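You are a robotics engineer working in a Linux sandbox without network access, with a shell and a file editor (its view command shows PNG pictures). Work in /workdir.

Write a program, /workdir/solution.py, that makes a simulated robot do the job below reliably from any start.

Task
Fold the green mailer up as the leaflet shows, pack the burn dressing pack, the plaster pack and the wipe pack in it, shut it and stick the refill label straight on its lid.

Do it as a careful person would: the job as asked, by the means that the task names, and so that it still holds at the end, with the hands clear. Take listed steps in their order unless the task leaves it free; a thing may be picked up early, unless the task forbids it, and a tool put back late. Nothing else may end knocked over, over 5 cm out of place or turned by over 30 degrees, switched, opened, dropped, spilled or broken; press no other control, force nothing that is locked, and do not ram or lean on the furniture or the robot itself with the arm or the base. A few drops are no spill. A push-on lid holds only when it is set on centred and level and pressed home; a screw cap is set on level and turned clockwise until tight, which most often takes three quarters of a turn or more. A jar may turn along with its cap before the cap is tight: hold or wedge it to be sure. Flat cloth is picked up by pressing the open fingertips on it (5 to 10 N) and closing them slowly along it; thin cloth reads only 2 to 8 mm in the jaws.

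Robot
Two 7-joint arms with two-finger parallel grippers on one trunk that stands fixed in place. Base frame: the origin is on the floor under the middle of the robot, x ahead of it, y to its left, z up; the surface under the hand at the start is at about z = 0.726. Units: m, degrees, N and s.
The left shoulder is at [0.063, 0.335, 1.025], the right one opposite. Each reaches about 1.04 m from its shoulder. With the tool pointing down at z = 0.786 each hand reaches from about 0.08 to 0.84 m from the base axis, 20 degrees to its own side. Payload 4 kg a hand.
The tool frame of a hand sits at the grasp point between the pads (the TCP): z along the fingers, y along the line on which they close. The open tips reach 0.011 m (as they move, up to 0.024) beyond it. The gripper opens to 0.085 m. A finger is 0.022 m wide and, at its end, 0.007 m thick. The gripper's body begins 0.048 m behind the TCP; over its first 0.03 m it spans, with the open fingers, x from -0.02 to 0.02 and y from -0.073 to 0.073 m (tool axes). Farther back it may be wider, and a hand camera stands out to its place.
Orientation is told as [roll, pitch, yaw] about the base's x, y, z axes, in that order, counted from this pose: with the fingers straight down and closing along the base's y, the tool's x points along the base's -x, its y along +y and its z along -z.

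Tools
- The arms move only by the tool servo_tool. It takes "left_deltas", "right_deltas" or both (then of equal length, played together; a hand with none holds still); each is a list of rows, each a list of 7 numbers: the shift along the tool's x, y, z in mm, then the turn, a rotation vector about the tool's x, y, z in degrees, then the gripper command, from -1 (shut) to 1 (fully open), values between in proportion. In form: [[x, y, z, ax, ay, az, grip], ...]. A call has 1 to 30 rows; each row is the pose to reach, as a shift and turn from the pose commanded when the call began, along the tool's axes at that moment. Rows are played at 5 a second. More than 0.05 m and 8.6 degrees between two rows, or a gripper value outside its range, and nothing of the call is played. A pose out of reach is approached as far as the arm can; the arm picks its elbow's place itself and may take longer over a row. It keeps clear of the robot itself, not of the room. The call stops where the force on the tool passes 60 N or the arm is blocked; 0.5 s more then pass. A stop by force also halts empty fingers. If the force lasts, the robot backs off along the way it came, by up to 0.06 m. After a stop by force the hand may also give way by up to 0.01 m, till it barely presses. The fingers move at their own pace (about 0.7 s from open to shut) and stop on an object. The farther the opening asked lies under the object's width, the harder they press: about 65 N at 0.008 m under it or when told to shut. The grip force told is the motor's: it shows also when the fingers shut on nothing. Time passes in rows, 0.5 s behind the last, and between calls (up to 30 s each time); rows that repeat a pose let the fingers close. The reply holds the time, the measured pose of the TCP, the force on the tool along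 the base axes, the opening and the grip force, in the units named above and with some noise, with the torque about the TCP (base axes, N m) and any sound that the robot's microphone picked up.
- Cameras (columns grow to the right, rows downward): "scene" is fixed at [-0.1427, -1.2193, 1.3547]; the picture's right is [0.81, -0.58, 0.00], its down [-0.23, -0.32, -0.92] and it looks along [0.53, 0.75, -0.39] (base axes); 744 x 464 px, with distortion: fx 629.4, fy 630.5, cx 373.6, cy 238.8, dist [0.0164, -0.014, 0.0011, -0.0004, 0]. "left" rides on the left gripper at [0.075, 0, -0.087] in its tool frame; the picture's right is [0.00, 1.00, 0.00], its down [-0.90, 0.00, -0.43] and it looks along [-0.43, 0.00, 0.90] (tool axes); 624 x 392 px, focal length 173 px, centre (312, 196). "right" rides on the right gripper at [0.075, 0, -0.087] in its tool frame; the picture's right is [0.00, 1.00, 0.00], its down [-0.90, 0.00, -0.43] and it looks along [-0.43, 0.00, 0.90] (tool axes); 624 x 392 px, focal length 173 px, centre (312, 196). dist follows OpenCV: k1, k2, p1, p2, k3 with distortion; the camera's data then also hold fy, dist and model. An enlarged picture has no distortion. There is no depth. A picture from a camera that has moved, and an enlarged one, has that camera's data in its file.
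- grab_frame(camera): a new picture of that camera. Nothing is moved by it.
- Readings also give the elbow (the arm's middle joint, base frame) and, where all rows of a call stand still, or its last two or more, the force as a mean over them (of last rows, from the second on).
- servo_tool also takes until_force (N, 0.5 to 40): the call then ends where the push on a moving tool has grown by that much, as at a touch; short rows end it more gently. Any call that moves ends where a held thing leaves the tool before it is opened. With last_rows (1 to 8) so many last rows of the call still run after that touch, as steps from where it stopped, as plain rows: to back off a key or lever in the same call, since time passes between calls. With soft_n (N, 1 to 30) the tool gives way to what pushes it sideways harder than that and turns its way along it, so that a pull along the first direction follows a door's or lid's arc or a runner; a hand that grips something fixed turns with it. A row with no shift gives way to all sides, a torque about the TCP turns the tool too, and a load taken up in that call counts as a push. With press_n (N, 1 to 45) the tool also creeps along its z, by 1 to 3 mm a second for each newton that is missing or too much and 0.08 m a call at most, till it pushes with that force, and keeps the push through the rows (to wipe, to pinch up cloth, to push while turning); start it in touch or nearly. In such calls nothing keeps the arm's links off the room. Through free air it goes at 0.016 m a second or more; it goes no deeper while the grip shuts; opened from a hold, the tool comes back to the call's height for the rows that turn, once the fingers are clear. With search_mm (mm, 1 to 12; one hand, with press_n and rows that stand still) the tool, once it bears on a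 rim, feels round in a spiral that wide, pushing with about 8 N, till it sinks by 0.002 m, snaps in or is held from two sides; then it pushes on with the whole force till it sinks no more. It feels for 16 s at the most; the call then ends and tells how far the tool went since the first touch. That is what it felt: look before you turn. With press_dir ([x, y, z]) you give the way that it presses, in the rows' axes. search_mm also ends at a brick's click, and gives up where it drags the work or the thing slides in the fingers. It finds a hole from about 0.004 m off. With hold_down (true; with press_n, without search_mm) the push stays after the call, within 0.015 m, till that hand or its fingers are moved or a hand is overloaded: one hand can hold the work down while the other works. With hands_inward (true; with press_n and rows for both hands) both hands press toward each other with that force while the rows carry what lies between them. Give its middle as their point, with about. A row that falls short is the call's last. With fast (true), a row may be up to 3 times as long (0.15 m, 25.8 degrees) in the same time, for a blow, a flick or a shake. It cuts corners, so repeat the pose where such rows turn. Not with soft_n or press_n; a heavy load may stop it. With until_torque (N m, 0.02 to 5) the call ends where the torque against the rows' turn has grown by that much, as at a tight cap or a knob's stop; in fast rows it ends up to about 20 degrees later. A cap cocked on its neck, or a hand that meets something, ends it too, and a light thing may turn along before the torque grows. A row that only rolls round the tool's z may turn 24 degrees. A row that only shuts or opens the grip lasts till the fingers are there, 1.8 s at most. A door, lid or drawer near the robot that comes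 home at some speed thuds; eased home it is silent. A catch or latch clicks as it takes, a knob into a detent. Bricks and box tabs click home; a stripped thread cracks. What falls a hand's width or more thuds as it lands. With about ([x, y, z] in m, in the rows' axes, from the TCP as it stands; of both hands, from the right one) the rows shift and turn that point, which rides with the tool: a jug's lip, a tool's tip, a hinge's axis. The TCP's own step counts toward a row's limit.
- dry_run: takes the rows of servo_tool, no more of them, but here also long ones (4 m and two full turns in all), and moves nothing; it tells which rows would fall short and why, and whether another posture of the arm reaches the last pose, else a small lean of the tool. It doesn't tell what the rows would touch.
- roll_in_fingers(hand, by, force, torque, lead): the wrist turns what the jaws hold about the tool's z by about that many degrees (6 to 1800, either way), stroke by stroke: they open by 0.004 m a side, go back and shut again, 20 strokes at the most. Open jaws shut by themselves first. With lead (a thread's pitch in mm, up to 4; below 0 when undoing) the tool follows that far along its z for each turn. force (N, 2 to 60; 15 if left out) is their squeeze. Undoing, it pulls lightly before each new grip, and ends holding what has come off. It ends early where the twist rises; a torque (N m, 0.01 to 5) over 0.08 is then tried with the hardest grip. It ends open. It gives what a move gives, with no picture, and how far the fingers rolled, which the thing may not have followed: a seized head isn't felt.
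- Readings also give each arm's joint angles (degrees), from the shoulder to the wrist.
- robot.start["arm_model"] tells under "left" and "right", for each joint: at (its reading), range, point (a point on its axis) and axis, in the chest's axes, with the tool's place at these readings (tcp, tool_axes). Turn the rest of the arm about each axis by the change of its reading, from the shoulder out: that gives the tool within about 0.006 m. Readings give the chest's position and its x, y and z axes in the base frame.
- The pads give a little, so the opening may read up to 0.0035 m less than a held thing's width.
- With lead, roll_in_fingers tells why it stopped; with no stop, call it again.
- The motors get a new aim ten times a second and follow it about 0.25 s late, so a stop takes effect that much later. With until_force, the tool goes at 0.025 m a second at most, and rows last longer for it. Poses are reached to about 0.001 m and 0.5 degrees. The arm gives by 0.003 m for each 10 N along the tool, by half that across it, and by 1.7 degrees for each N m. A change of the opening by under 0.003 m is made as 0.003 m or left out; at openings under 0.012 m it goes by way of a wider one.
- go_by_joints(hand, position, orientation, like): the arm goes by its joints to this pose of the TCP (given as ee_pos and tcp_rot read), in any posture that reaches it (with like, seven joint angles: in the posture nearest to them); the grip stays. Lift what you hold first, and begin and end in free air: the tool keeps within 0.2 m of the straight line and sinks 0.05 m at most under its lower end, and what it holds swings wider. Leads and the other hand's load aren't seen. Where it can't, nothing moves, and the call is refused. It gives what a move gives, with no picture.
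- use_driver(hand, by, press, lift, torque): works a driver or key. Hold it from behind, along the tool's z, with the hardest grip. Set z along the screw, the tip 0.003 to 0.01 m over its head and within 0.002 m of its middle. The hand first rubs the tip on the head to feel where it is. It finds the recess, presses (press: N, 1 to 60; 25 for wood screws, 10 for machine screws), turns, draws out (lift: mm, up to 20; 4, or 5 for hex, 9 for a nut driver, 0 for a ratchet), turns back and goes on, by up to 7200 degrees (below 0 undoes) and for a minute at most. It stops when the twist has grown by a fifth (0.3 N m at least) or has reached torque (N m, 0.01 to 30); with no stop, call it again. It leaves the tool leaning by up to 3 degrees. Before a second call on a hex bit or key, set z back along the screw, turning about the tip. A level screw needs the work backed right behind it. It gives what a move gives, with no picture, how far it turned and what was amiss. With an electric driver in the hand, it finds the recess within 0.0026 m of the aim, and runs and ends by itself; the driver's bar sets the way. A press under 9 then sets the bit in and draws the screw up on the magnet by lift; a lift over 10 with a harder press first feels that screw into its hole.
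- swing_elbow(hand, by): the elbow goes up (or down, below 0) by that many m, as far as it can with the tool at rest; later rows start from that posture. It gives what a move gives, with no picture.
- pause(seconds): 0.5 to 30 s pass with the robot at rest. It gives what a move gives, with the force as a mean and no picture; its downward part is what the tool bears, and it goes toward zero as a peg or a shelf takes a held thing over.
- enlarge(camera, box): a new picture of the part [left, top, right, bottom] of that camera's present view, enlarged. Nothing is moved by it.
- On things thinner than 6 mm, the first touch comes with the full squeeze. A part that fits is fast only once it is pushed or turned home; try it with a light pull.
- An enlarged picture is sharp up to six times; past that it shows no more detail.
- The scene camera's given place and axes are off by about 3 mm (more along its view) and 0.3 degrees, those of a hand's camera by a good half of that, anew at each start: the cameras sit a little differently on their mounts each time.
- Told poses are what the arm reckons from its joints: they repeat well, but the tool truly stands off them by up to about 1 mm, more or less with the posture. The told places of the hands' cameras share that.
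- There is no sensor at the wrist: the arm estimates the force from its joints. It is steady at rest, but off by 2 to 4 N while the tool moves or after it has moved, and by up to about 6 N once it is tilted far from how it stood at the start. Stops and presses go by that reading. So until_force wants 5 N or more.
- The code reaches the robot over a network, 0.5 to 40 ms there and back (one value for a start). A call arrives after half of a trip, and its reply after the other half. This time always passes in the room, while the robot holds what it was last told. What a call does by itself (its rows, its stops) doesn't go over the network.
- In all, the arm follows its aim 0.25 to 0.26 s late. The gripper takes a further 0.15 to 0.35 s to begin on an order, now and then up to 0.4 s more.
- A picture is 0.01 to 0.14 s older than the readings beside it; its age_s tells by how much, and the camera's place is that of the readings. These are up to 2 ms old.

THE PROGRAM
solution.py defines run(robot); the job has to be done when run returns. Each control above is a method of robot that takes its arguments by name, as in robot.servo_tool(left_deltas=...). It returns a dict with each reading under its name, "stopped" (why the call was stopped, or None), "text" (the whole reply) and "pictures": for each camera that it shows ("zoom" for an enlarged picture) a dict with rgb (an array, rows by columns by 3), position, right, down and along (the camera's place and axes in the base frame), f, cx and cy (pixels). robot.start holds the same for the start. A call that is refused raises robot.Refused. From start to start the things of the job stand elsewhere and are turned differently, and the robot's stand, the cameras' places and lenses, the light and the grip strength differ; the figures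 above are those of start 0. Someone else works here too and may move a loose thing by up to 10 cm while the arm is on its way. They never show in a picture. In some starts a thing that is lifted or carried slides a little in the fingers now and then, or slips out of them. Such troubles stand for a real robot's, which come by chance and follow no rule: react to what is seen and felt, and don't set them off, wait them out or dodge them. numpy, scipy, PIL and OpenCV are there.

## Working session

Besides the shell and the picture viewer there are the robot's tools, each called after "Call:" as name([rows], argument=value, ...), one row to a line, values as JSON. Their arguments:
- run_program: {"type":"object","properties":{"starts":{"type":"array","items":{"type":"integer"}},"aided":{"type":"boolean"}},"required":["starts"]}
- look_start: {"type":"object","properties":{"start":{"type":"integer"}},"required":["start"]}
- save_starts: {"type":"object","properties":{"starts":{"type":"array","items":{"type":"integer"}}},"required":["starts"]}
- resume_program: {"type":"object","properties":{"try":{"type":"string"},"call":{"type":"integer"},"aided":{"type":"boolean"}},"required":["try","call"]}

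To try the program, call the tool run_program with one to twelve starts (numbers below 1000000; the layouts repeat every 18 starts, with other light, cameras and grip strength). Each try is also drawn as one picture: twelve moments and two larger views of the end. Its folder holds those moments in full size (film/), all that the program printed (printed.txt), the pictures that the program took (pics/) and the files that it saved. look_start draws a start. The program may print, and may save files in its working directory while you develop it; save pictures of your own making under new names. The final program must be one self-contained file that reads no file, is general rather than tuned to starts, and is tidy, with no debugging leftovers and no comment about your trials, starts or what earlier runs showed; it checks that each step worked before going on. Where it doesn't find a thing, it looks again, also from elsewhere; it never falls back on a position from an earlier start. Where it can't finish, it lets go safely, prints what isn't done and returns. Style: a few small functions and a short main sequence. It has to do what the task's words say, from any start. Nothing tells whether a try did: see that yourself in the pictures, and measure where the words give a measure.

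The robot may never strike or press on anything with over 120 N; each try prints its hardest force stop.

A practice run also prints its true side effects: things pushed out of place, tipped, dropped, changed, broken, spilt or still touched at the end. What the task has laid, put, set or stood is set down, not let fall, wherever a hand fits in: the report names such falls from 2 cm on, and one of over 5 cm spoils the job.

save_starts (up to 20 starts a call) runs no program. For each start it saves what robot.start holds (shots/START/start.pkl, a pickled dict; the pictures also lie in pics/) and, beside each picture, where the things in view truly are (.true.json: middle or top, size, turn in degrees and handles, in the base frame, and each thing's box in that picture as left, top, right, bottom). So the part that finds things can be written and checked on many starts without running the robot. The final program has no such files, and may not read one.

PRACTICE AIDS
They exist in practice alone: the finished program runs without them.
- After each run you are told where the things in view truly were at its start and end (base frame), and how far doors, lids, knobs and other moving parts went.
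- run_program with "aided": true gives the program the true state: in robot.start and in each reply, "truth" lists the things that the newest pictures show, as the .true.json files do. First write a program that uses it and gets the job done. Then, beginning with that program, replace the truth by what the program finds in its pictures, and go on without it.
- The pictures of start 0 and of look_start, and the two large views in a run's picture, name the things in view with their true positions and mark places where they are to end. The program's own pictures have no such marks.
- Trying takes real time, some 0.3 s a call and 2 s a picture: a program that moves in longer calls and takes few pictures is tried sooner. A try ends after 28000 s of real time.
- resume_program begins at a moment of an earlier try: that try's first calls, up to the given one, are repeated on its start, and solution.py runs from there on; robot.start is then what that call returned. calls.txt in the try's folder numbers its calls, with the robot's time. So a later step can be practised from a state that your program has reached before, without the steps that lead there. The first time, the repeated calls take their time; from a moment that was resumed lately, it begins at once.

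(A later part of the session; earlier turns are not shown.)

```bash
cd /workdir/dev && cat lib1.py steps.py
```

```text
import numpy as np, pickle, json, time, re
from scipy.spatial.transform import Rotation as Rot
_log=open('log.txt','w')
def print(*a): _log.write(' '.join(str(x) for x in a)+'\n'); _log.flush()
R0=np.diag([-1.,1,-1]); H=('left','right'); A=np.array
def rpy(r,p,y): return Rot.from_euler('xyz',[r,p,y],degrees=True).as_matrix()@R0
def rot(ax,d): return Rot.from_euler(ax,d,degrees=True).as_matrix()
def sd(a): return np.sin(np.radians(a))
def cd(a): return np.cos(np.radians(a))
def proj(c,P):
    d=np.atleast_2d(P)-c['position']; z=d@c['along']
    return np.c_[c['cx']+c['f']*(d@c['right'])/z, c['cy']+c['f']*(d@c['down'])/z]
SHORT={'front wall':'F','back wall':'B','lid':'lid','tuck flap':'tuck'}
def short(n):
    n=n.replace('green mailer ','')
    return SHORT.get(n,''.join(w[0] for w in n.split()))
def reach(gap): return 11+np.sqrt(57.5**2-(gap/2-5.7)**2)-44
REC=[]
class Bot:
    """poses: (tip mm in box frame, R in box frame, gap mm)"""
    def __init__(s,robot):
        s.r=robot; s.last=robot.start; s.p={}; s.R={}; s.g={h:robot.start[h+'_finger_gap']*1000 for h in H}
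        for h in H:
            if s.g[h]<5: s.g[h]=0
        s.T={}; s.sync(); s.scene=None; s.o=np.zeros(3); s.B=np.eye(3)
    def sync(s,hs=H):
        for h in hs:
            s.p[h]=np.array(s.last[h+'_ee_pos'])*1000; s.R[h]=rpy(*s.last[h+'_tcp_rot'])
    def frame(s,o,a): s.o=A(o,float); s.B=rot('z',a)
    def truth(s,cams=('scene',)):
        T={}
        for c in cams:
            r=s.r.grab_frame(camera=c)
            if c=='scene': s.scene=r['pictures']['scene']
            for t in r['truth']: T[t['name']]=t
        s.T.update(T); return T
    def tip(s,h): return s.B.T@(s.p[h]+s.R[h][:,2]*reach(s.g[h])-s.o), s.B.T@s.R[h], s.g[h]
    def mtip(s,h):
        R=rpy(*s.last[h+'_tcp_rot']); return s.B.T@(A(s.last[h+'_ee_pos'])*1000+R[:,2]*reach(s.last[h+'_finger_gap']*1000)-s.o)
    def expand(s,h,keys,v,w):
        p,R,g=s.tip(h); out=[]
        for k in keys:
            k=tuple(k)+(None,)*(3-len(k))
            p1=p if k[0] is None else A(k[0],float); R1=R if k[1] is None else k[1]; g1=g if k[2] is None else k[2]
            rv=Rot.from_matrix(R.T@R1).as_rotvec()
            n=max(1,int(np.ceil(max(np.linalg.norm(p1-p)/v,np.degrees(np.linalg.norm(rv))/w)-1e-6)))
            out.append((p,R,g,p1,rv,g1,n)); p,R,g=p1,R1,g1
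        return out
    def go(s,L=None,Rr=None,v=35,w=8,**kw):
        seg={h:s.expand(h,k,v,w) for h,k in zip(H,(L,Rr)) if k}
        m=max(len(x) for x in seg.values()); P={h:[] for h in seg}
        for i in range(m):
            n=max(x[i][6] for x in seg.values() if i<len(x))
            for h,x in seg.items():
                if i>=len(x): P[h]+=[P[h][-1]]*n; continue
                p,R,g,p1,rv,g1,_=x[i]
                for k in range(1,n+1):
                    Rk=s.B@R@Rot.from_rotvec(rv*k/n).as_matrix(); gk=g+(g1-g)*k/n
                    P[h].append((s.o+s.B@(p+(p1-p)*k/n)-Rk[:,2]*reach(gk),Rk,gk))
        n=len(next(iter(P.values()))); i=0
        while i<n:
            arg={h+'_deltas':[[float(x) for x in(*(s.R[h].T@(a-s.p[h])),*Rot.from_matrix(s.R[h].T@b).as_rotvec(degrees=True),np.clip(g/42.5-1,-1,1))] for a,b,g in P[h][i:i+30]] for h in P}
            q0=s.last; s.last=s.r.servo_tool(**arg,**kw)
            for h in P: REC.append((h,q0[h+'_joint angles'],[(s.p[h],s.R[h])]+[x[:2] for x in P[h][i:i+30]],s.last[h+'_joint angles'],s.last['text']))
            pickle.dump(REC,open('rec.pkl','wb'))
            for h in P: s.p[h],s.R[h],s.g[h]=P[h][i:i+30][-1]
            extra=[l for l in s.last['text'].split('\n') if not l.startswith(('stops so far','time','left_','right_','chest','left joints','right joints'))]
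            if extra: print('   >>',extra)
            if s.last['stopped'] or 'out of reach' in s.last['text'] or 'press_n' in kw or 'soft_n' in kw: s.sync(P)
            if s.last['stopped'] and 'left the tool' in s.last['text']:
                i+=max(0,int(re.search(r'stopped in row (\d+)',s.last['text'])[1])-2); continue
            if s.last['stopped']: break
            i+=30
        return s.last
    def rep(s,tag,cams=()):
        T=s.truth(cams) if cams else {t['name']:t for t in s.last.get('truth',[])}
        o=f"{tag} t={s.last['time']}"
        for h in H: o+=f" {h[0]}{np.round(s.mtip(h)).astype(int).tolist()}F{np.round(s.B.T@s.last[h+'_force']).astype(int).tolist()}g{s.last[h+'_finger_gap']*1000:.0f}".replace(', ',',')
        if 'green mailer' in T:
            t=T['green mailer']; o+=f" box{np.round(s.B.T@(A(t['centre'])*1000-s.o)).astype(int).tolist()} y{t['yaw']:.0f} t{t['tilt']}"
        o+=' | '+' '.join(f"{short(n)}={t['now']:.0f}" for n,t in sorted(T.items()) if 'now' in t and abs(t['now'])>0.6)
        print(o)
    def snap(s,P=(0,0,40),k=3.0):
        if s.scene is None: s.truth()
        c=s.scene; u,v=proj(c,(s.o+s.B@A(P))/1000)[0]; Hh,W=c['rgb'].shape[:2]; w,h=W/k/2,Hh/k/2
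        u=min(max(u,w),W-w); v=min(max(v,h),Hh-h)
        return s.r.enlarge(camera='scene',box=[int(round(x)) for x in (u-w,v-h,u+w,v+h)])
    def wait(s,t): s.last=s.r.pause(seconds=t)
def ori(yaw,tx=0,ty=0): return rot('x',tx)@rot('y',ty)@rot('z',yaw)@R0
def ang(b,n): return {t['name']:t for t in b.last['truth']}.get('green mailer '+n,{}).get('now')
def setup(robot):
    b=Bot(robot); T=b.truth(('left','right','scene')); m=T['green mailer']
    b.frame([m['centre'][0]*1000,m['centre'][1]*1000,m['foot_top_z'][0]*1000-0.5],m['yaw']+90)
    if robot.start['time']>1: return b
    for h,sg in zip(H,(1,-1)):
        b.last=robot.go_by_joints(hand=h,position=[0.45,0.3*sg,1.0],orientation=[0,0,180],like=[5,15,0,90,0,75,-5])
        b.p[h]=A([450,300.*sg,1000]); b.R[h]=rpy(0,0,180)
    b.truth()
    return b
def boxat(b): return b.B.T@(A({t['name']:t for t in b.last['truth']}['green mailer']['centre'])*1000-b.o)
def cage(b):
    Ll=lambda d,z:([67+d,164+d,z],lean(-90),0); Rr=lambda d,z:([-67-d,164+d,z],lean(-90),0)
    act(b,1,[Ll(12,100),Ll(12,10),Ll(12,-0.5)],[Rr(12,100),Rr(12,10),Rr(12,-0.5)])
    act(b,1,[Ll(0,-0.5)],[Rr(0,-0.5)],v=6)
    b.frame([533,60,b.o[2]],-2)
    act(b,1,[Ll(0,-0.5),Ll(0,-0.5),Ll(6,0),Ll(6,30)],[Rr(0,-0.5),Rr(0,-0.5),Rr(6,0),Rr(6,30)],v=10); b.rep('caged'); reframe(b)
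def low(R): return 11*abs(R[2,0])+4*abs(R[2,1])
def hold(b,s,u,v,R,n=35,h=90):
    z=3+low(R)
    act(b,s,[([u,v,z+h],R,0),([u,v,z+10],),([u,v,z+1],)])
    act(b,s,[([u,v,z+1],)]*6,press_n=n,hold_down=True,press_dir=[float(x) for x in -(R if s>0 else MIR@R@MIR)[2]])
def unhold(b,s,z=100):
    h=H[s<0]; p=b.tip(h)[0]*[1,s,1]
    act(b,s,[(p+[0,0,50],)]*3,v=20); b.sync([h]); act(b,s,[([p[0],p[1]+20,z],)])
def front(b,s=-1):
    Rf=lean(0,0,35)
    act(b,s,[([-155,30,40],Rf,0),([-155,30,-25],)],[([50,50,90],lean(-90,30),0)])
    hold(b,-s,50,50,lean(-90,30),h=30); b.rep('holding')
    E=lambda a,d:(A([-62-68*cd(a),30,68*sd(a)])+d*Rf[:,2]-11*Rf[:,0],Rf,0)
    P=lambda a:push('front',(-119,30),{'front':a},lean(0,0,np.interp(a,[60,110],[35,15])))
    act(b,s,[E(-4,18)]+[E(a,18-a/8) for a in range(0,56,5)]+[P(a) for a in range(62,157,7)]+[P(157)],v=8); b.rep('front'); joints(b,s); b.wait(10)
    act(b,s,[P(a) for a in range(150,60,-10)]+[([-130,60,110],)],v=12)
    act(b,s,[([-30,220,150],lean(-90,45))]); unhold(b,-s); b.rep('front done',C3); reframe(b)
HOLD=([-62,45,42],lean(-90,30),0)
def grab(b,s,key,gap=45,back=55):
    p=A(key[0],float); R=key[1]
    act(b,s,[(p-back*R[:,2],R,gap)]); act(b,s,[(p,R,gap)],v=15); act(b,s,[(p,R,0)]*3); b.rep('grabbed')
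def letgo(b,s,gap=40,back=55):
    p,R,_=b.tip(H[s<0]); k=[(p,R,gap)]*3; k2=[(p-back*R[:,2],R,gap)]
    for x in (k,k2): b.go(*((x,None) if s>0 else (None,x)),v=20)
def grip(panel,uv,ang,R0_):
    "pose fixed to a panel; R0_ is the orientation with the blank flat"
    Rp,t=frames(ang)[panel]; return (Rp@A([*uv,0])+t,Rp@R0_,0)
def shifted(k,d): return (A(k[0])+d,k[1],k[2])
def home(b,s,z=1.0):
    h=H[s<0]; b.last=b.r.go_by_joints(hand=h,position=[0.45,0.33*s,z],orientation=[0,0,180],like=[5,15,0,90,0,75,-5]); b.p[h]=A([450,330.*s,z*1000]); b.R[h]=rpy(0,0,180)
def joints(b,s): print('   q',np.round(b.last[H[s<0]+'_joint angles']).astype(int).tolist(),b.last[H[s<0]+'_elbow'])
def back(b,s=-1,roll=15,yaw=22,du=70):
    grab(b,-s,HOLD)
    G=lambda a:grip('back',(104,126),{'back':a},rot('y',90)@lean(-90,56))
    def shown(k,f,fy): return shifted(turned(turned(k,(0,-200,0),(1,0,0),roll*f),(0,0,0),(0,0,1),yaw*fy),[du*(1-fy),0,0])
    act(b,s,None,mirror([shown(mirror([HOLD])[0],1,1)]),w=3); b.rep('rolled',C3)
    grab(b,s,shown(G(0),1,1),gap=35,back=50); joints(b,s)
    letgo(b,-s); act(b,-s,[([-60,230,130],lean(-90,35),0)])
    K=lambda a:shown(G(a),np.clip(1-a/55,0,1),np.clip(1.4-a/70,0,1))
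    for aa in ((10,20,30,40,50,60,70,80,90),(100,110,120,130,137)):
        act(b,s,[K(a) for a in aa],w=5); b.rep(f'back{aa[-1]}',C3); joints(b,s)
    b.wait(8); act(b,s,[K(a) for a in (120,110,100,90,80)],w=5); letgo(b,s); b.rep('back done',C3); reframe(b)
    act(b,s,[([40,230,150],lean(-90,40),0)]); home(b,s)
def fear(e): return push('fearL',(-98,140),{'front':90,'fearL':e},lean(np.interp(e,[0,165],[-90,-90]),np.interp(e,[0,165],[10,0]),0))
def bear(e): return push('bearL',(82,140),{'back':np.interp(e,[0,30,90,165],[76,84,76,68]),'bearL':e},lean(np.interp(e,[0,30,140],[0,0,80]),np.interp(e,[0,55,165],[45,45,5]),np.interp(e,[0,50,165],[-10,3,20])))
def ears(b,s,t=6):
    act(b,s,[shifted(fear(0),[-25,0,70]),shifted(fear(0),[-25,0,0])]); joints(b,s)
    act(b,s,[fear(e) for e in range(0,166,15)],v=12); b.rep('fear',C3); joints(b,s); b.wait(t)
    act(b,s,[fear(e) for e in (150,120,90,70)]+[shifted(fear(70),[0,10,70])],v=15)
    act(b,s,[shifted(bear(0),[0,70,50]),shifted(bear(0),[25,45,10]),shifted(bear(0),[25,0,0])]); b.rep('behind',C3); joints(b,s)
    act(b,s,[bear(e) for e in range(0,91,15)],v=12); b.rep('bear90',C3); joints(b,s)
    act(b,s,[bear(e) for e in range(105,166,15)],v=12); b.rep('bear',C3); joints(b,s); b.snap(); b.wait(t)
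    act(b,s,[bear(e) for e in (150,120,90,70)]+[shifted(bear(70),[-20,60,60])],v=15); b.rep('ears done',C3); b.snap()
def face(panel,uv,ang,side=-1.5):
    Rp,t=frames(ang)[panel]; return Rp@A([*uv,side])+t
def chain(al,be): return {'outerL':al,'topL':be/2,'innerL':be/2}
SU=-12
def vlean(L,fwd=15): return rot('x',-L)@lean(0,0,fwd)
def jaw(v,z,L,gap):
    "by the outer fingertip"
    R=vlean(L); return (A([SU,v,z])+R[:,1]*gap/2,R,gap)
def carry(al,phi): return grip('innerL',(SU,222),chain(al,phi-al),vlean(90))
def side(b,s,pivot=200,roll=12):
    act(b,s,[([SU,260,150],vlean(60),40)],[turned(HOLD,(0,pivot,0),(-1,0,0),roll)]); b.rep('rolled',C3)
    up=lambda k,f:turned(k,(0,-pivot,0),(1,0,0),roll*f)
    grab(b,s,up(carry(0,0),1),gap=40,back=35); joints(b,s)
    fs=(.25,.5,.75,1)
    act(b,s,[up(carry(35*f,40*f),1-f) for f in fs],[turned(HOLD,(0,pivot,0),(-1,0,0),roll*(1-f)) for f in fs],w=5)
    act(b,s,[carry(a,min(a+5,95)) for a in (45,55,65,75,85,92,98)],w=5); b.rep('a98',C3); b.snap(); b.wait(4)
    act(b,s,[carry(a,a) for a in (85,75,65,58)],w=5); letgo(b,s,40,40); b.rep('rest',C3)
    act(b,s,[jaw(240,70,65,64),jaw(240,20,66,64)]); joints(b,s)
    act(b,s,[jaw(190,22,66,64),jaw(150,36,66,64),jaw(125,37,66,64)],v=12); b.rep('touch',C3); b.snap()
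    for kk in (((101,37,62,64),(100,36,45,64)),((100,35,35,60),(100,34,25,52)),((100,33,18,43),(100,32,12,34)),((100,30,5,21),(100,28,0,10))):
        act(b,s,[jaw(*k) for k in kk],v=5,w=3); b.rep(f'L{kk[-1][2]}',C3); b.snap()
    act(b,s,[jaw(98.5,28,0,7)]*4); b.rep('squeezed',C3)
    letgo(b,s,40,70); b.rep('released',C3); b.snap()
def nudge(b,s,t=10):
    R=lean(-60,50,0); P=lambda a:push('back',(190,95),{'back':a},R)
    act(b,s,[shifted(P(55),[-30,90,0]),shifted(P(55),[0,70,0]),P(55)]); act(b,s,[P(a) for a in (65,75,85,95)],v=12); b.rep('nudged',C3); b.wait(t)
    act(b,s,[P(a) for a in (85,75,65)]+[shifted(P(65),[0,80,10])],v=12); b.rep('after',C3)

PAIRS=[((u,v*m),(-67,-164*m))[::d] for u,v in ((67,164),(248,95)) for m in (1,-1) for d in (1,-1)]
def wrap(a): return (a+180)%360-180
def slide(b,path):
    z=b.o[2]; b.frame([0,0,z],0); i=0
    while i<len(path)-1:
        def span(pair):
            d=A(pair[0])-pair[1]; off=[abs(wrap(np.degrees(np.arctan2(d[1],d[0]))+p[2]-90)) for p in path[i:]]+[999]; n=int(np.argmax(A(off)>52)); return n,-max(off[:n]+[0])-15*(abs(d[0])>200)
        pair=max(PAIRS,key=span); n=span(pair)[0]; print('pair',pair,i,n,len(path))
        def key(h,p,d,zz):
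            c=A(pair[h],float); c+=np.sign(c)*d; flip=180*(abs(wrap(path[i+n//2][2]))>90)
            return ([*(A(p[:2])+rot('z',p[2])[:2,:2]@c),zz],lean(p[2]+flip+(-90,90)[h]),0)
        both_=lambda ks,**kw:b.go(*[[key(h,*k) for k in ks] for h in (0,1)],**kw)
        both_([(path[i],11,110),(path[i],11,10),(path[i],11,-.5)]); both_([(path[i],0,-.5)],v=6)
        e=path[i+n-1]; both_([(p,0,-.5) for p in path[i:i+n]]+[(e,0,-.5),(e,6,0),(e,6,30)],v=14); joints(b,1); joints(b,-1); both_([(e,6,110)]); i+=n-1
        b.frame([*e[:2],z],e[2]); b.rep('slid',C3); b.frame([0,0,z],0)
    reframe(b)
def survey(b):
    V=[View(b.r.start['pictures'][h]) for h in H]; z=b.o[2]; st,q=find_blank(V,z); e=find_edge(V,z); return plan_slide(st,e,find_room(V,z,e,st))
def jump(b,s,key,like):
    h=H[s<0]; p,R,g=key if s>0 else mirror([key])[0]; R=b.B@R; P=b.o+b.B@A(p,float)-R[:,2]*reach(b.g[h])
    b.last=b.r.go_by_joints(hand=h,position=(P/1000).tolist(),orientation=Rot.from_matrix(R@R0).as_euler('xyz',degrees=True).tolist(),like=like); b.p[h]=P; b.R[h]=R
def back(b,s=-1,roll=15,yaw=22,du=70,top=150):
    grab(b,-s,HOLD)
    G=lambda a,e=0:grip('bearL',(104,126),{'back':a,'bearL':e},rot('y',90)@lean(-90,56))
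    def shown(k,f,fy): return shifted(turned(turned(k,(0,-200,0),(1,0,0),roll*f),(0,0,0),(0,0,1),yaw*fy),[du*(1-fy),0,0])
    act(b,s,None,mirror([shown(mirror([HOLD])[0],1,1)]),w=3); b.rep('rolled',C3)
    k=shown(G(0),1,1); jump(b,s,shifted(k,-k[1][:,2]*60+[0,0,60]),[-2,70,10,65,105,-99,-133]); joints(b,s)
    grab(b,s,k,gap=35,back=50); joints(b,s)
    letgo(b,-s); act(b,-s,[([-60,230,130],lean(-90,35),0)])
    K=lambda a,e=0:shown(G(a,e),np.clip(1-a/55,0,1),np.clip(1.4-a/70,0,1))
    for aa in ((10,20,30,40,50,60,70,80,90),(100,110,120,130,137),(144,top)):
        act(b,s,[K(a,np.interp(a,[120,150],[0,-35])) for a in aa],w=5); b.rep(f'back{aa[-1]}',C3); joints(b,s)
    b.snap(); b.wait(10); act(b,s,[K(a,e) for a,e in ((140,-20),(130,0),(120,10),(110,5),(100,0),(92,0))],w=5); letgo(b,s); b.rep('back done',C3); reframe(b)
    act(b,s,[([40,230,150],lean(-90,40),0)]); joints(b,s); home(b,s)
def bear(e): return push('bearL',(82,140),{'back':np.interp(e,[0,30,90,165],[88,92,86,80]),'bearL':e},lean(np.interp(e,[0,30,140],[0,0,80]),np.interp(e,[0,55,165],[45,45,5]),np.interp(e,[0,50,165],[-10,5,24])))
def ears(b,s,t=2):
    act(b,s,[shifted(fear(0),[-25,0,70]),shifted(fear(0),[-25,0,0])]); joints(b,s)
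    act(b,s,[fear(e) for e in range(0,166,15)],v=12); b.rep('fear',C3); joints(b,s); b.wait(t)
    act(b,s,[fear(e) for e in (150,120,90,70)]+[shifted(fear(70),[0,10,70])],v=15)
    act(b,s,[shifted(bear(0),[0,70,50]),shifted(bear(0),[35,45,10]),shifted(bear(0),[35,0,0])]); b.rep('behind',C3); joints(b,s)
    act(b,s,[bear(e) for e in range(0,91,15)],v=12); b.rep('bear90',C3); joints(b,s)
    act(b,s,[bear(e) for e in range(105,166,15)],v=12); b.rep('bear',C3); joints(b,s); b.snap(); b.wait(t)
    act(b,s,[bear(e) for e in (150,120,90,70)]+[shifted(bear(70),[-20,60,60])],v=15); b.rep('ears done',C3); b.snap()
def nudge(b,s):
    R=lean(-90,50)
    act(b,s,[([20,230,260],R,0),([150,140,250],),([150,60,195],)]); joints(b,s); act(b,s,[([45,60,203],)],v=10); b.rep('nudged',C3)
    act(b,s,[([75,60,203],)],v=4); act(b,s,[([75,140,250],),([0,230,230],)]); b.rep('after',C3)
def raise_side(b,s,pivot=200,roll=12):
    act(b,s,[([SU,260,150],vlean(60),40)],[turned(HOLD,(0,pivot,0),(-1,0,0),roll)]); b.rep('rolled',C3)
    up=lambda k,f:turned(k,(0,-pivot,0),(1,0,0),roll*f)
    grab(b,s,up(carry(0,0),1),gap=40,back=35); joints(b,s)
    fs=(.25,.5,.75,1)
    act(b,s,[up(carry(35*f,40*f),1-f) for f in fs],[turned(HOLD,(0,pivot,0),(-1,0,0),roll*(1-f)) for f in fs],w=5)
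    act(b,s,[carry(a,min(a+5,95)) for a in (45,55,65,75,85,92,96)],w=5); b.rep('a98',C3); b.wait(4)
    act(b,s,[carry(a,a) for a in (85,75,65,58)],w=5); letgo(b,s,40,40); b.rep('rest',C3)
def roll_in(b,s):
    act(b,s,[jaw(240,110,65,64),jaw(240,20,66,64)]); joints(b,s)
    act(b,s,[jaw(190,22,66,64),jaw(150,36,66,64),jaw(125,37,66,64)],v=12); b.rep('touch',C3)
    for kk in (((101,37,62,64),(100,36,45,64)),((100,35,35,60),(100,34,25,52)),((100,33,18,43),(100,32,12,34)),((100,30,5,21),(100,28,0,10))):
        act(b,s,[jaw(*k) for k in kk],v=5,w=3); b.rep(f'L{kk[-1][2]}',C3)
    act(b,s,[jaw(98.5,28,0,7)]*4); b.rep('squeezed',C3)
    letgo(b,s,40,70); b.rep('released',C3); b.snap()
def roll_in(b,s):
    act(b,s,[jaw(240,110,65,64),jaw(240,20,66,64)]); joints(b,s)
    act(b,s,[jaw(190,22,66,64),jaw(150,36,66,64),jaw(125,37,66,64)],v=12); b.rep('touch',C3)
    for kk in (((101,37,62,64),(100,36,45,64),(100,35,35,60),(100,32,25,52)),((100,28,18,45),(100,22,12,40)),((100,17,5,36),(100,14,0,32)),((100,13,0,22),),((100,12,0,10),)):
        act(b,s,[jaw(*k) for k in kk],v=5,w=3); b.rep(f'L{kk[-1][2]}',C3); print(b.last[H[s<0]+'_grasp_force'])
    act(b,s,[jaw(98.5,12,0,7)]*4); b.rep('squeezed',C3)
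    letgo(b,s,40,70); b.rep('released',C3); b.snap()
def roll_in(b,s):
    act(b,s,[jaw(245,110,65,64),jaw(245,75,66,64),jaw(210,34,66,64)]); joints(b,s)
    act(b,s,[jaw(150,36,66,64),jaw(125,37,66,64)],v=12); b.rep('touch',C3)
    act(b,s,[jaw(*k) for k in ((101,37,62,64),(100,36,45,64),(100,35,35,60),(100,32,25,52),(100,28,18,45),(100,22,12,40),(100,17,5,36),(100,15,0,32),(100,15,0,22),(100,15,0,10))],v=6,w=4)
    act(b,s,[jaw(98.5,15,0,7)]*4); b.rep('squeezed',C3); print(b.last['text'][-300:])
    letgo(b,s,30,80); b.rep('released',C3); b.snap()
def shove(b,s,x,y,yaw=0):
    act(b,s,[shifted(HOLD,[0,0,1])]); b.frame([x,y,b.o[2]],yaw); act(b,s,[shifted(HOLD,[0,0,1]),HOLD],v=15,w=3); b.rep('shoved',C3)
def second(b):
    letgo(b,1); act(b,1,[([-60,230,150],lean(-90,30),0)]); reframe(b)
    act(b,-1,[shifted(HOLD,[0,50,100])]); grab(b,-1,HOLD); shove(b,-1,580,-40)
    ears(b,1); raise_side(b,1,100,18); roll_in(b,1); act(b,1,[([-20,200,200],lean(0,20))]); shove(b,-1,560,0); letgo(b,-1); b.rep('done',C3); home(b,1); home(b,-1); b.rep('home',C3)
UP=[5,45,0,90,0,45,0]
def raise_side(b,s,pivot=200,roll=12):
    up=lambda k,f:turned(k,(0,-pivot,0),(1,0,0),roll*f)
    act(b,s,[([SU,260,190],vlean(50),40)]); k=up(carry(0,0),1); jump(b,s,shifted(k,-45*k[1][:,2]),[-15,65,-10,100,-75,60,80]); joints(b,s)
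    act(b,s,None,[turned(HOLD,(0,pivot,0),(-1,0,0),roll)],w=4); b.rep('rolled',C3)
    grab(b,s,k,gap=40,back=35); joints(b,s)
    fs=(.25,.5,.75,1)
    act(b,s,[up(carry(35*f,40*f),1-f) for f in fs],[turned(HOLD,(0,pivot,0),(-1,0,0),roll*(1-f)) for f in fs],w=5)
    act(b,s,[carry(a,min(a+5,95)) for a in (45,55,65,75,85,92,96)],w=5); b.rep('a98',C3); joints(b,s); b.wait(4)
    act(b,s,[carry(a,a) for a in (85,75,65,58)],w=5); letgo(b,s,40,40); b.rep('rest',C3)
def second(b):
    letgo(b,1); act(b,1,[([-60,230,150],lean(-90,30),0)],[([-40,150,150],)]); reframe(b)
    jump(b,-1,shifted(HOLD,[0,50,100]),UP); grab(b,-1,HOLD); shove(b,-1,580,-40)
    ears(b,1); raise_side(b,1,100,18); roll_in(b,1); act(b,1,[([-40,150,200],)]); shove(b,-1,560,0); letgo(b,-1); b.rep('done',C3); home(b,1); home(b,-1); b.rep('home',C3)
def seat(b,s):
    R=lean(-90,0,10)
    act(b,s,[([-20,130,170],R,0),([-10,95,85],)]); act(b,s,[([-10,95,66],)]*2,v=4); b.rep('seated',C3); act(b,s,[([-10,95,90],),([-40,200,200],)]); b.rep('after',C3)
def pack(b,i,name):
    t=b.truth(C3)[name]; p=b.B.T@(A(t['centre'])*1000-b.o); w=t['size'][1]*1000
    yaw=t['yaw']-np.degrees(np.arctan2(b.B[1,0],b.B[0,0])); cam=(-yaw)%180-180
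    R=lambda c:rot('z',c+180)@lean(-180,0,8); at=lambda z,g:([p[0],-p[1],z],R(cam),g)
    act(b,-1,[at(130,72),at(35,72)]); act(b,-1,[at(7.5,72)],v=10); act(b,-1,[at(7.5,w+4),at(7.5,w-2.5),at(7.5,w-2.5)]); b.rep('grip'); print(b.last['right_grasp_force'])
    g=w-2.5; to=lambda u,v,z,g=g:([u,v,z],R(-180),g); z=6.5+16*i
    act(b,-1,[at(100,g),to(-40,200,100),to(-40,0,85),to(0,0,80)],v=25); joints(b,-1); act(b,-1,[to(0,0,z+10),to(0,0,z)],v=10); b.rep('down',C3)
    act(b,-1,[to(0,0,z,66)]*2); act(b,-1,[to(0,0,80,66),to(-40,0,100,66),to(-40,200,130,66)],v=25); t=b.truth(C3).get(name); print(t)
def wings(b):
    G=lambda w,l,g=0:grip('wingL',(212,124),{'back':90,'lid':l,'wingL':w},rot('y',90)@lean(-90,15))[:2]+(g,)
    two=lambda ks,**kw:act(b,1,ks,ks,**kw)
    two([shifted(G(0,0,40),[-30,70,60]),shifted(G(0,0,40),[0,15,50])]); two([G(0,0,40)],v=12); two([G(0,0)]*3); b.rep('wings held',C3); b.snap((0,0,120))
    two([G(w,0) for w in range(10,95,7)]); b.rep('wings',C3); b.snap((0,0,120)); joints(b,1)
    two([G(np.interp(l,[25,50],[94,90]),l) for l in range(5,51,5)]); b.rep('tilted',C3); b.snap((0,0,120)); joints(b,1); b.wait(6)
    k=G(90,50,25); two([k]*3); two([shifted(k,-50*k[1][:,2]),([-80,200,220],lean(0,20,20))],v=20); b.rep('let go',C3); b.snap((0,0,120))
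def tuck(b):
    an=lambda l,t=0:{'back':90,'lid':l,'tuck':t}
    P=lambda l,u=190:push('lid',(u,30),an(l),lean(0,20,0))
    T=lambda l,t,g=0:grip('tuck',(272,68),an(l,t),rot('y',90)@lean(90,90))[:2]+(g,)
    jump(b,1,([0,150,260],lean(0,20,0),0),UP); jump(b,-1,shifted(T(45,0),[0,90,0]),[-15,65,-10,100,-75,70,0]); joints(b,-1)
    act(b,1,[([70,30,230],lean(0,20,0),0),P(25),P(35),P(45)],v=20); b.rep('stop',C3)
    grab(b,-1,T(45,0),gap=60,back=40); b.snap((0,0,100))
    ks=[(45,t) for t in range(10,111,10)]; act(b,1,[P(l) for l,t in ks],[T(*k) for k in ks]); b.rep('rolled',C3); joints(b,-1); b.snap((0,0,100))
    for ks in ([(l,110) for l in (50,55,58)],[(l,109) for l in (61,64,67)]):
        act(b,1,[P(l) for l,t in ks],[T(*k) for k in ks]); b.rep('in',C3); joints(b,-1)
    b.snap((0,0,100)); k=T(67,107,9); act(b,-1,[k]*3); act(b,-1,[shifted(k,[0,30,0])],v=8); act(b,-1,[shifted(k,[0,100,50])]); b.rep('off',C3)
    for ll in ((72,78,84),(88,),(91,),(95,)):
        act(b,1,[P(l) for l in ll],v=5); b.rep('shut',C3)
    act(b,1,[shifted(P(90),[0,0,100])]); b.wait(5); b.rep('end',C3); home(b,-1); b.snap((0,0,100))
    act(b,1,[([200,-120,150],lean(0,0,55))]); b.r.grab_frame(camera='left')
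def leaf(b):
    act(b,1,[([b.tip('left')[0][0],b.tip('left')[0][1],250],)]); b.frame([0,0,b.o[2]],0); y=b.T['green mailer']['centre'][1]*1000
    act(b,-1,[([740,130-y,110],lean(0,0,60))]); b.r.grab_frame(camera='right'); b.r.enlarge(camera='right',box=[156,60,468,256]); home(b,-1)
def label(b,az=40):
    t=b.T['refill label']; b.frame(A(t['centre'])*1000,t['yaw']+90)
    def K(u,z,g,tilt=10): return ([u,0,z],rot('y',tilt)@rot('z',-az)@lean(-90,0,90),g)
    k=K(-34,0,24); jump(b,-1,shifted(k,[-60,50,60]),[60,60,20,100,-60,-40,-30]); joints(b,-1)
    act(b,-1,[K(-70,-2,24)]); act(b,-1,[K(-34,-2,24),k],v=8); b.snap((0,0,0),4); act(b,-1,[K(-34,0,0)]*4)
    def rp(n): b.rep(n); print(b.truth(C3).get('refill label')); b.snap((-40,0,20),4)
    rp('grip'); print(b.last['right_finger_gap'])
    act(b,-1,[K(-34,15,0)],v=4); rp('up15'); act(b,-1,[K(-34,50,0)],v=4); rp('up50'); act(b,-1,[K(-130,70,0,0)],v=10); rp('away'); act(b,-1,[K(-130,70,0,35)],v=10); rp('tilt')
    act(b,-1,[K(-130,70,40,0)]*4); rp('open')
    act(b,-1,[K(-130,70,40,40)]*4); rp('open tilt')
```

```bash
cd /workdir/dev && cat vis.py t1.py lay.py mk.sh last.sh model.py; ls ../shots/12 ../shots/12/pics; cat ../shots/12/pics/000_scene.true.json | head -150
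```

```text
import cv2
from scipy import ndimage
CELL=4.0
XS,YS=np.arange(240,1040,CELL),np.arange(-800,760,CELL)
GRID=np.stack(np.meshgrid(XS,YS,indexing='ij'),-1)
def level(xy,z): return np.concatenate([xy,np.full(np.shape(xy)[:-1]+(1,),float(z))],-1)
class View:
    def __init__(s,pic,tint=None):
        s.eye=A(pic['position'])*1000; s.axes=A([pic['right'],pic['down'],pic['along']]); s.f=pic['f']; s.c=A([pic['cx'],pic['cy']])-0.5; s.rgb=pic['rgb']
        L=np.log(cv2.GaussianBlur(pic['rgb'].astype('f4'),(0,0),0.7)+3); s.col=np.dstack([L[...,0]-L[...,1],L[...,2]-L[...,1],L.mean(2)])
        if tint is None:
            v=s.sample(s.col,level(GRID[55:150:2,50:340:2],728)).reshape(-1,3); v=v[(v[:,0]>-0.2)&(v[:,2]>4)]; tint=np.median(v,0)
            for _ in range(5): tint=np.median(v[np.argsort(np.linalg.norm((v-tint)[:,:2],axis=1))[:len(v)//2]],0)
        s.tint=tint; s.col=s.col-tint
        a,bb,l=np.moveaxis(s.col,2,0)
        s.green=np.clip((np.minimum(-a-0.2,0.17-bb-0.35*(a+.2)))*8,-1,1); s.green[(l<-1.2)&(s.green<0.5)]=0; s.green[l<-2.4]=0
    def project(s,P):
        q=(P-s.eye)@s.axes.T; return s.c+s.f*q[...,:2]/np.maximum(q[...,2:],1)
    def sample(s,im,P):
        uv=s.project(P).astype('f4'); return cv2.remap(im,uv[...,0],uv[...,1],cv2.INTER_LINEAR,borderValue=(np.nan,)*3)
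def outlines(st):
    F=frames(st); B=rot('z',st['yaw']); o=A([st['x'],st['y'],st['z']])
    return [(level(A(p[3],float),0)@F[n][0].T+F[n][1])@B.T+o for n,p in PANELS.items()]
def mask(view,polys):
    m=np.zeros(view.green.shape,'u1')
    for P in polys: cv2.fillPoly(m,[np.clip(view.project(P)*16,-1e5,1e5).round().astype('i4')],255,cv2.LINE_AA,4)
    return m
def cover(views,st):
    P=outlines(st); return sum(float(np.vdot(mask(v,P).astype('f4'),v.green)) for v in views)/255
def climb(score,st,steps,rounds=5):
    st=dict(st); best=score(st)
    for k in range(rounds):
        moved=True
        while moved:
            moved=False
            for n,d in steps.items():
                for sg in (1,-1):
                    while True:
                        t=dict(st); t[n]=t.get(n,0)+sg*d/2**k; v=score(t)
                        if v<=best: break
                        st,best,moved=t,v,True
    return st
def cells(P): return np.clip(((P[...,0]-XS[0])/CELL).round().astype(int),0,len(XS)-1),np.clip(((P[...,1]-YS[0])/CELL).round().astype(int),0,len(YS)-1)
def find_blank(views,z,zfree=False):
    g=np.nanmax([np.nan_to_num(v.sample(v.green,level(GRID,z+3)),nan=-.5) for v in views],0).astype('f4'); g=np.pad(g,80); best=(-1e9,)
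    for yaw in range(-180,180,6):
        m=np.zeros((161,161),'u1')
        for P in outlines(dict(x=0,y=0,z=0,yaw=yaw)): cv2.fillPoly(m,[(P[:,1::-1]/CELL+80).round().astype('i4')],1)
        _,v,_,(j,i)=cv2.minMaxLoc(cv2.matchTemplate(g,m.astype('f4'),cv2.TM_CCORR)); best=max(best,(v/m.sum(),XS[i],YS[j],yaw))
    st=dict(x=best[1],y=best[2],z=z,yaw=best[3])
    return climb(lambda t:cover(views,t),st,dict(x=4,y=4,yaw=2,**({'z':4} if zfree else {}))),best[0]
def greyness(views,z):
    out=[]
    for v in views:
        a,bb,l=np.moveaxis(v.sample(cv2.GaussianBlur(v.col,(0,0),1),level(GRID,z)),2,0); g=v.sample(v.green,level(GRID,z))
        out.append(np.where(ndimage.binary_dilation(ndimage.binary_opening(g>0.3,iterations=6),iterations=2),np.nan,np.where((l<-1.1)|(a>0.2),1,np.clip((bb-a)/0.16,0,1))))
    return A(out)
def find_edge(views,z):
    best=(-1e9,); G=greyness(views,z); d=np.nansum(np.roll(G,3,1)-np.roll(G,-3,1)+np.roll(G,1,1)-np.roll(G,-1,1),0); y=YS[abs(YS)<480]
    for yaw in np.arange(-15,15,.25):
        for x in np.arange(340,520,1.):
            best=max(best,(d[cells(np.c_[x-y*np.tan(np.radians(yaw)),y])].sum(),x,yaw))
    return best[1:]
def find_room(views,z,edge,st):
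    G=greyness(views,z); G=np.where(np.isnan(G),2,G).min(0); taken=(G>0.45)&(G<2)&(GRID@rot('z',edge[1])[:2,0]>edge[0]*cd(edge[1])+10); taken=taken.astype('u1')
    for P in outlines(st): cv2.fillPoly(taken,[np.c_[cells(P)[::-1]].astype('i4')],0)
    taken=ndimage.binary_opening(ndimage.binary_fill_holes(taken),np.ones((5,5)))
    return ndimage.distance_transform_edt(~taken)*CELL

RIM=np.vstack([np.linspace(a,c,6) for p in PANELS.values() for a,c in zip(p[3],p[3][1:]+p[3][:1])])-[58,0]
def plan_slide(st,edge,room):
    n=rot('z',edge[1])[:2,0]; t=rot('z',edge[1])[:2,1]
    free=lambda C,yaw:room[cells(C[...,None,:]+RIM@rot('z',yaw)[:2,:2].T)].min(-1)
    C=A([edge[0],0])+n*(130-36+58)+t*np.arange(-300,300,2.)[:,None]
    f=np.minimum(free(C,edge[1]),free(C+n*40,edge[1])); goal=C[np.argmax(np.minimum(f,45)-0.05*abs(C[:,1]))]
    start=A([st['x'],st['y']])+rot('z',st['yaw'])[:2,0]*58; turn=(edge[1]-st['yaw']+180)%360-180
    N=int(max(abs(turn)/4,np.linalg.norm(goal-start)/10))+2; k=np.r_[[0]*5,np.linspace(0,1,N),[1]*3]
    O=np.stack(np.meshgrid(*[np.arange(-120,121,8.)]*2,indexing='ij'),-1); cost=[np.where(abs(O).sum(-1)==0,0,1e9)]
    for a in k[1:]:
        C=start+(goal-start)*a+O
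        cost.append(ndimage.minimum_filter(cost[-1],3,mode='nearest')+np.maximum(25-free(C,st['yaw']+turn*a),0)**2+np.maximum(110-(C-[edge[0],0])@n,0)**2+0.2*np.linalg.norm(O,axis=-1))
    i=A([15,15]); path=[]
    for a,c in zip(k[::-1],cost[::-1]):
        if path: near=np.where(abs(O-O[tuple(i)]).max(-1)<=8,c,np.inf); i=np.unravel_index(near.argmin(),c.shape)
        yaw=st['yaw']+turn*a; path.append((*(start+(goal-start)*a+O[tuple(i)]-rot('z',yaw)[:2,0]*58),yaw))
    return path[::-1]
exec(open('dev/lay.py').read().split("if __name__")[0]); exec(open('dev/vis.py').read())
tiles=[]
for i in range(18):
    S=pickle.load(open(f'shots/{i}/start.pkl','rb')); T=truth(i); m=T['green mailer']; t=time.time()
    V=[View(S['pictures'][h]) for h in H]; st,q=find_blank(V,728,True); z=m['foot_top_z'][0]*1000-.5; e=find_edge(V,z); D=find_room(V,z,e,st)
    path=plan_slide(st,e,D); print(i,np.round(path[-1]),len(path),[int(D[cells(np.vstack(outlines(dict(x=p[0],y=p[1],yaw=p[2],z=z))))].min()) for p in path[::4]])
    0 and print(i,np.round([st['x']-m['centre'][0]*1000,st['y']-m['centre'][1]*1000,st['z']-z,(st['yaw']-m['yaw']-90+180)%360-180,q,*e,time.time()-t],1))
    im=np.dstack([(D>0)*200]*3).astype('u1')
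    for P in outlines(st): cv2.fillPoly(im,[np.c_[cells(P)[::-1]].astype('i4')],(0,150,0))
    im[cells(np.c_[e[0]-YS*np.tan(np.radians(e[1])),YS])]=(0,0,255)
    for p in path[::3]+path[-1:]:
        for P in outlines(dict(x=p[0],y=p[1],yaw=p[2],z=z)): cv2.polylines(im,[np.c_[cells(P)[::-1]].astype('i4')],True,(255,255,0) if p==path[-1] else (0,90,0))
    for n in ('label feeder','refill tray'):
        if n in T:
            t=T[n]; P=A([[1,1],[1,-1],[-1,-1],[-1,1]])*A(t['size'][:2])/2@rot('z',t['yaw'])[:2,:2].T+t['centre'][:2]; cv2.polylines(im,[np.c_[cells(P*1000)[::-1]].astype('i4')],True,(255,0,0))
    tiles.append(cv2.resize(im[::-1,::-1],None,fx=.75,fy=.75,interpolation=cv2.INTER_AREA))
tiles+=[0*tiles[0]]*2
Image.fromarray(np.vstack([np.hstack(tiles[r*4:r*4+4]) for r in range(5)])).save('dev/m.png')
import pickle,json,glob,numpy as np,cv2
from PIL import Image
exec(open('dev/lib1.py').read().replace("_log=open('log.txt','w')","").replace("def print(","def _p(")); exec(open('dev/model.py').read())
def truth(i):
    T={}
    for f in glob.glob(f'shots/{i}/pics/*.true.json'):
        j=json.load(open(f)); j=j if isinstance(j,list) else j['things']
        for t in j: T[t['name']]=t
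    return T
if __name__=='__main__':
    tiles=[]
    for i in range(18):
        S=pickle.load(open(f'shots/{i}/start.pkl','rb')); T=truth(i); c=S['pictures']['scene']; z=T['green mailer']['foot_top_z'][0]
        k=0.005; X,Y=np.meshgrid(np.arange(1.0,0.25,-k),np.arange(0.7,-0.8,-k),indexing='ij')
        uv=proj({a:np.array(b) for a,b in c.items() if a in('position','right','down','along','f','cx','cy')},np.c_[X.ravel(),Y.ravel(),np.full(X.size,z)]).astype('f4').reshape(*X.shape,2)
        im=cv2.remap(c['rgb'],uv[...,0],uv[...,1],cv2.INTER_LINEAR); im=(255*(im/255.)**.7).astype('u1').copy()
        for n in ('label feeder','refill tray','refill label'):
            if n in T:
                t=T[n]; P=A([[1,1],[1,-1],[-1,-1],[-1,1]])*A(t['size'][:2])/2@rot('z',t['yaw'])[:2,:2].T+t['centre'][:2]
                cv2.polylines(im,[np.c_[(0.7-P[:,1])/k,(1-P[:,0])/k].round().astype('i4')],True,(255,0,0),1)
        cv2.line(im,(140,140),(140,150),(255,255,0)); cv2.putText(im,str(i),(3,14),0,.5,(255,255,0)); tiles.append(im)
    tiles+= [0*tiles[0]]*2
    Image.fromarray(np.vstack([np.hstack(tiles[r*4:r*4+4]) for r in range(5)])).save('dev/lay.png')
#!/bin/bash
cd /workdir; cat dev/lib1.py dev/model.py dev/vis.py dev/steps.py > solution.py; printf 'def run(robot):\n    b=setup(robot); %s\n' "$1" >> solution.py
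#!/bin/bash
# prints the latest run's output and makes a montage of its zoom pictures
d=$(ls -d /workdir/runs/*/ | sort -V | tail -1); echo $d; [ "$1" != "q" ] && cut -c1-260 $d/log.txt
python3 - $d <<'P'
import sys,glob
from PIL import Image
import numpy as np
f=sorted(glob.glob(sys.argv[1]+'pics/*zoom.png'))[-12:]
if f:
    c=2 if len(f)<=4 else 3; W,H=(620,387) if c==2 else (500,312)
    im=Image.new('RGB',(W*min(c,len(f)),H*((len(f)+c-1)//c)))
    for i,x in enumerate(f): im.paste(Image.open(x).resize((W,H)),((i%c)*W,(i//c)*H))
    a=np.asarray(im)/255.; Image.fromarray((a**0.7*255).astype('uint8')).save('/workdir/dev/m.png')
P
tail -1 $d/calls.txt
def both(half): return half+[(u,-v) for u,v in half[::-1]]
EAR=[(64.5,95),(63.5,110),(63.5,148),(67,151.5),(111.5,151.5),(125.5,127),(127.5,95)]
PANELS={'base':(None,None,None,both([(-62,98.4),(61.5,98.4)])),
 'front':('base',(-62,0),(-1,0),both([(-62,95),(-130,95),(-130,11),(-122,8),(-119,0.1)])),
 'back':('base',(61.5,0),(1,0),both([(61.5,95),(130.3,95)])),
 'lid':('back',(130.3,0),(1,0),both([(130.3,87.3),(250,87.3)])),
 'tuck':('lid',(250,0),(1,0),both([(250,82),(292,82),(302,79),(309.5,71.5),(312.5,61)]))}
for s_,n_ in((1,'L'),(-1,'R')):
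    m_=lambda P:[(u,s_*v) for u,v in P]
    PANELS['fear'+n_]=('front',(0,95*s_),(0,s_),m_([(-u,v) for u,v in EAR]))
    PANELS['bear'+n_]=('back',(0,95*s_),(0,s_),m_(EAR))
    PANELS['outer'+n_]=('base',(0,98.4*s_),(0,s_),m_([(-61.5,98.4),(-61.5,167.3),(61.5,167.3),(61.5,98.4)]))
    PANELS['top'+n_]=('outer'+n_,(0,167.3*s_),(0,s_),m_([(-57,167.3),(-57,174.3),(57,174.3),(57,167.3)]))
    PANELS['inner'+n_]=('top'+n_,(0,174.3*s_),(0,s_),m_([(-57,174.3),(-54.5,239.5),(54.5,239.5),(57,174.3)]))
    PANELS['wing'+n_]=('lid',(0,87*s_),(0,s_),m_([(132.5,87),(134.5,101),(142,114),(159,131),(182,146),(221,146),(241,87)]))
def frames(ang):
    F={'base':(np.eye(3),A([0,0,1.5]))}
    for n,(par,h,d,_) in PANELS.items():
        if par:
            R=Rot.from_rotvec(A([d[1],-d[0],0])*ang.get(n,0),degrees=True).as_matrix(); h=A([*h,0.]); Rp,tp=F[par]
            F[n]=(Rp@R,tp+Rp@(h-R@h))
    return F
def lean(cam,out=0,fwd=0):
    "left hand: camera azimuth, then lean outward (+v), then toward the robot (-u)"
    return rot('y',-fwd)@rot('x',-out)@rot('z',cam+180)@R0
def push(panel,uv,ang,R):
    Rp,t=frames(ang)[panel]; n=Rp[:,2]; k=n@R
    return (Rp@A([*uv,-1.5])+t-n*(11*abs(k[0])+4*abs(k[1])),R,0)
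MIR=np.diag([1.,-1,1])
def mirror(keys):
    out=[]
    for k in keys:
        k=tuple(k)+(None,)*(3-len(k)); out.append((None if k[0] is None else MIR@A(k[0],float),None if k[1] is None else MIR@k[1]@MIR,k[2]))
    return out
def act(b,s,own=None,other=None,**kw):
    "keys are given as for the left hand, each hand's v counted toward its own side"
    L,R=(own,other) if s>0 else (other,own)
    return b.go(L,mirror(R) if R else None,**kw)
def turned(key,pivot,axis,deg):
    Q=Rot.from_rotvec(A(axis,float)*deg,degrees=True).as_matrix(); return (A(pivot)+Q@(A(key[0])-A(pivot)),Q@key[1],key[2])
def reframe(b):
    T={t['name']:t for t in b.last.get('truth',[])}
    m=T.get('green mailer') or b.truth(('left','right','scene'))['green mailer']; b.frame([m['centre'][0]*1000,m['centre'][1]*1000,b.o[2]],m['yaw']+90)
C3=('left','right','scene')
../shots/12:
pics
start.pkl

../shots/12/pics:
000_left.json
000_left.png
000_left.true.json
000_right.json
000_right.png
000_right.true.json
000_scene.json
000_scene.png
000_scene.true.json
{"time_s": 0.0, "things": [{"name": "green mailer", "centre": [0.617, 0.078, 0.726], "size": [0.196, 0.123, 0.003], "yaw": -88.0, "tilt": 0, "foot_top_z": [0.725, 0.728], "box": [229, 257, 360, 312]}, {"name": "burn dressing pack", "centre": [0.692, -0.373, 0.737], "size": [0.096, 0.052, 0.016], "yaw": 144.0, "tilt": 0, "foot_top_z": [0.729, 0.745], "box": [512, 339, 600, 377]}, {"name": "green mailer inside", "top": [0.621, 0.078, 0.728], "size": [0.152, 0.096], "yaw": -88.0}, {"name": "plaster pack", "centre": [0.741, -0.306, 0.737], "size": [0.088, 0.05, 0.016], "yaw": 142.0, "tilt": 0, "foot_top_z": [0.729, 0.745], "box": [494, 313, 568, 343]}, {"name": "wipe pack", "centre": [0.642, -0.442, 0.737], "size": [0.082, 0.054, 0.016], "yaw": 146.0, "tilt":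 0, "foot_top_z": [0.729, 0.745], "box": [543, 373, 633, 419]}, {"name": "refill label", "centre": [0.638, 0.397, 0.8], "size": [0.102, 0.092, 0.0], "yaw": -102.0, "tilt": 0, "foot_top_z": [0.799, 0.801], "box": [173, 192, 234, 211]}, {"name": "green mailer right inner wall", "centre": [0.624, -0.13, 0.726], "handles": [[0.625, -0.156, 0.726]], "moves": "turns", "axis": [-1.0, -0.03, 0.0], "pivot": [0.623, -0.096, 0.726], "now": 0.0, "shut_open": [90.0, 0.0], "box": [339, 301, 424, 342]}, {"name": "green mailer right front ear", "centre": [0.527, -0.047, 0.726], "handles": [[0.531, -0.069, 0.726]], "moves": "turns", "axis": [-1.0, -0.03, 0.0], "pivot": [0.524, -0.02, 0.726], "now": -0.0, "shut_open": [90.0, 0.0], "box": [268, 311, 324, 335]}, {"name": "green mailer right wall top", "centre": [0.623, -0.092, 0.726], "moves": "turns", "axis": [-1.0, -0.03, 0.0], "pivot": [0.623, -0.089, 0.726], "now": 0.0, "shut_open": [90.0, 0.0], "box": [336, 299, 393, 327]}, {"name": "green mailer left front ear", "centre": [0.519, 0.198, 0.726], "handles": [[0.522, 0.22, 0.726]], "moves": "turns", "axis": [1.0, 0.03, 0.0], "pivot": [0.518, 0.17, 0.726], "now": -0.0, "shut_open": [90.0, 0.0], "box": [187, 269, 229, 289]}, {"name": "green mailer front wall", "centre": [0.522, 0.075, 0.726], "moves": "turns", "axis": [-0.03, 1.0, 0.0], "pivot": [0.556, 0.076, 0.726], "now": 0.0, "shut_open": [90.0, 0.0], "box": [195, 277, 302, 327]}, {"name": "green mailer right outer wall", "centre": [0.621, -0.055, 0.726], "moves": "turns", "axis": [-1.0, -0.03, 0.0], "pivot": [0.62, -0.02, 0.726], "now": 0.0, "shut_open": [90.0, 0.0], "box": [303, 287, 392, 327]}, {"name": "refill tray", "centre": [0.692, -0.373, 0.732], "size": [0.156, 0.29, 0.014], "yaw": 144.0, "tilt": 0, "foot_top_z": [0.725, 0.739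], "box": [466, 304, 674, 440]}, {"name": "green mailer left outer wall", "centre": [0.613, 0.211, 0.726], "moves": "turns", "axis": [1.0, 0.03, 0.0], "pivot": [0.614, 0.177, 0.726], "now": 0.0, "shut_open": [90.0, 0.0], "box": [207, 248, 285, 277]}, {"name": "green mailer left wall top", "centre": [0.612, 0.249, 0.726], "moves": "turns", "axis": [1.0, 0.03, 0.0], "pivot": [0.612, 0.246, 0.726], "now": 0.0, "shut_open": [90.0, 0.0], "box": [207, 248, 260, 266]}, {"name": "green mailer left inner wall", "centre": [0.611, 0.286, 0.726], "handles": [[0.61, 0.313, 0.726]], "moves": "turns", "axis": [1.0, 0.03, 0.0], "pivot": [0.612, 0.252, 0.726], "now": 0.0, "shut_open": [90.0, 0.0], "box": [189, 240, 259, 265]}]}
```

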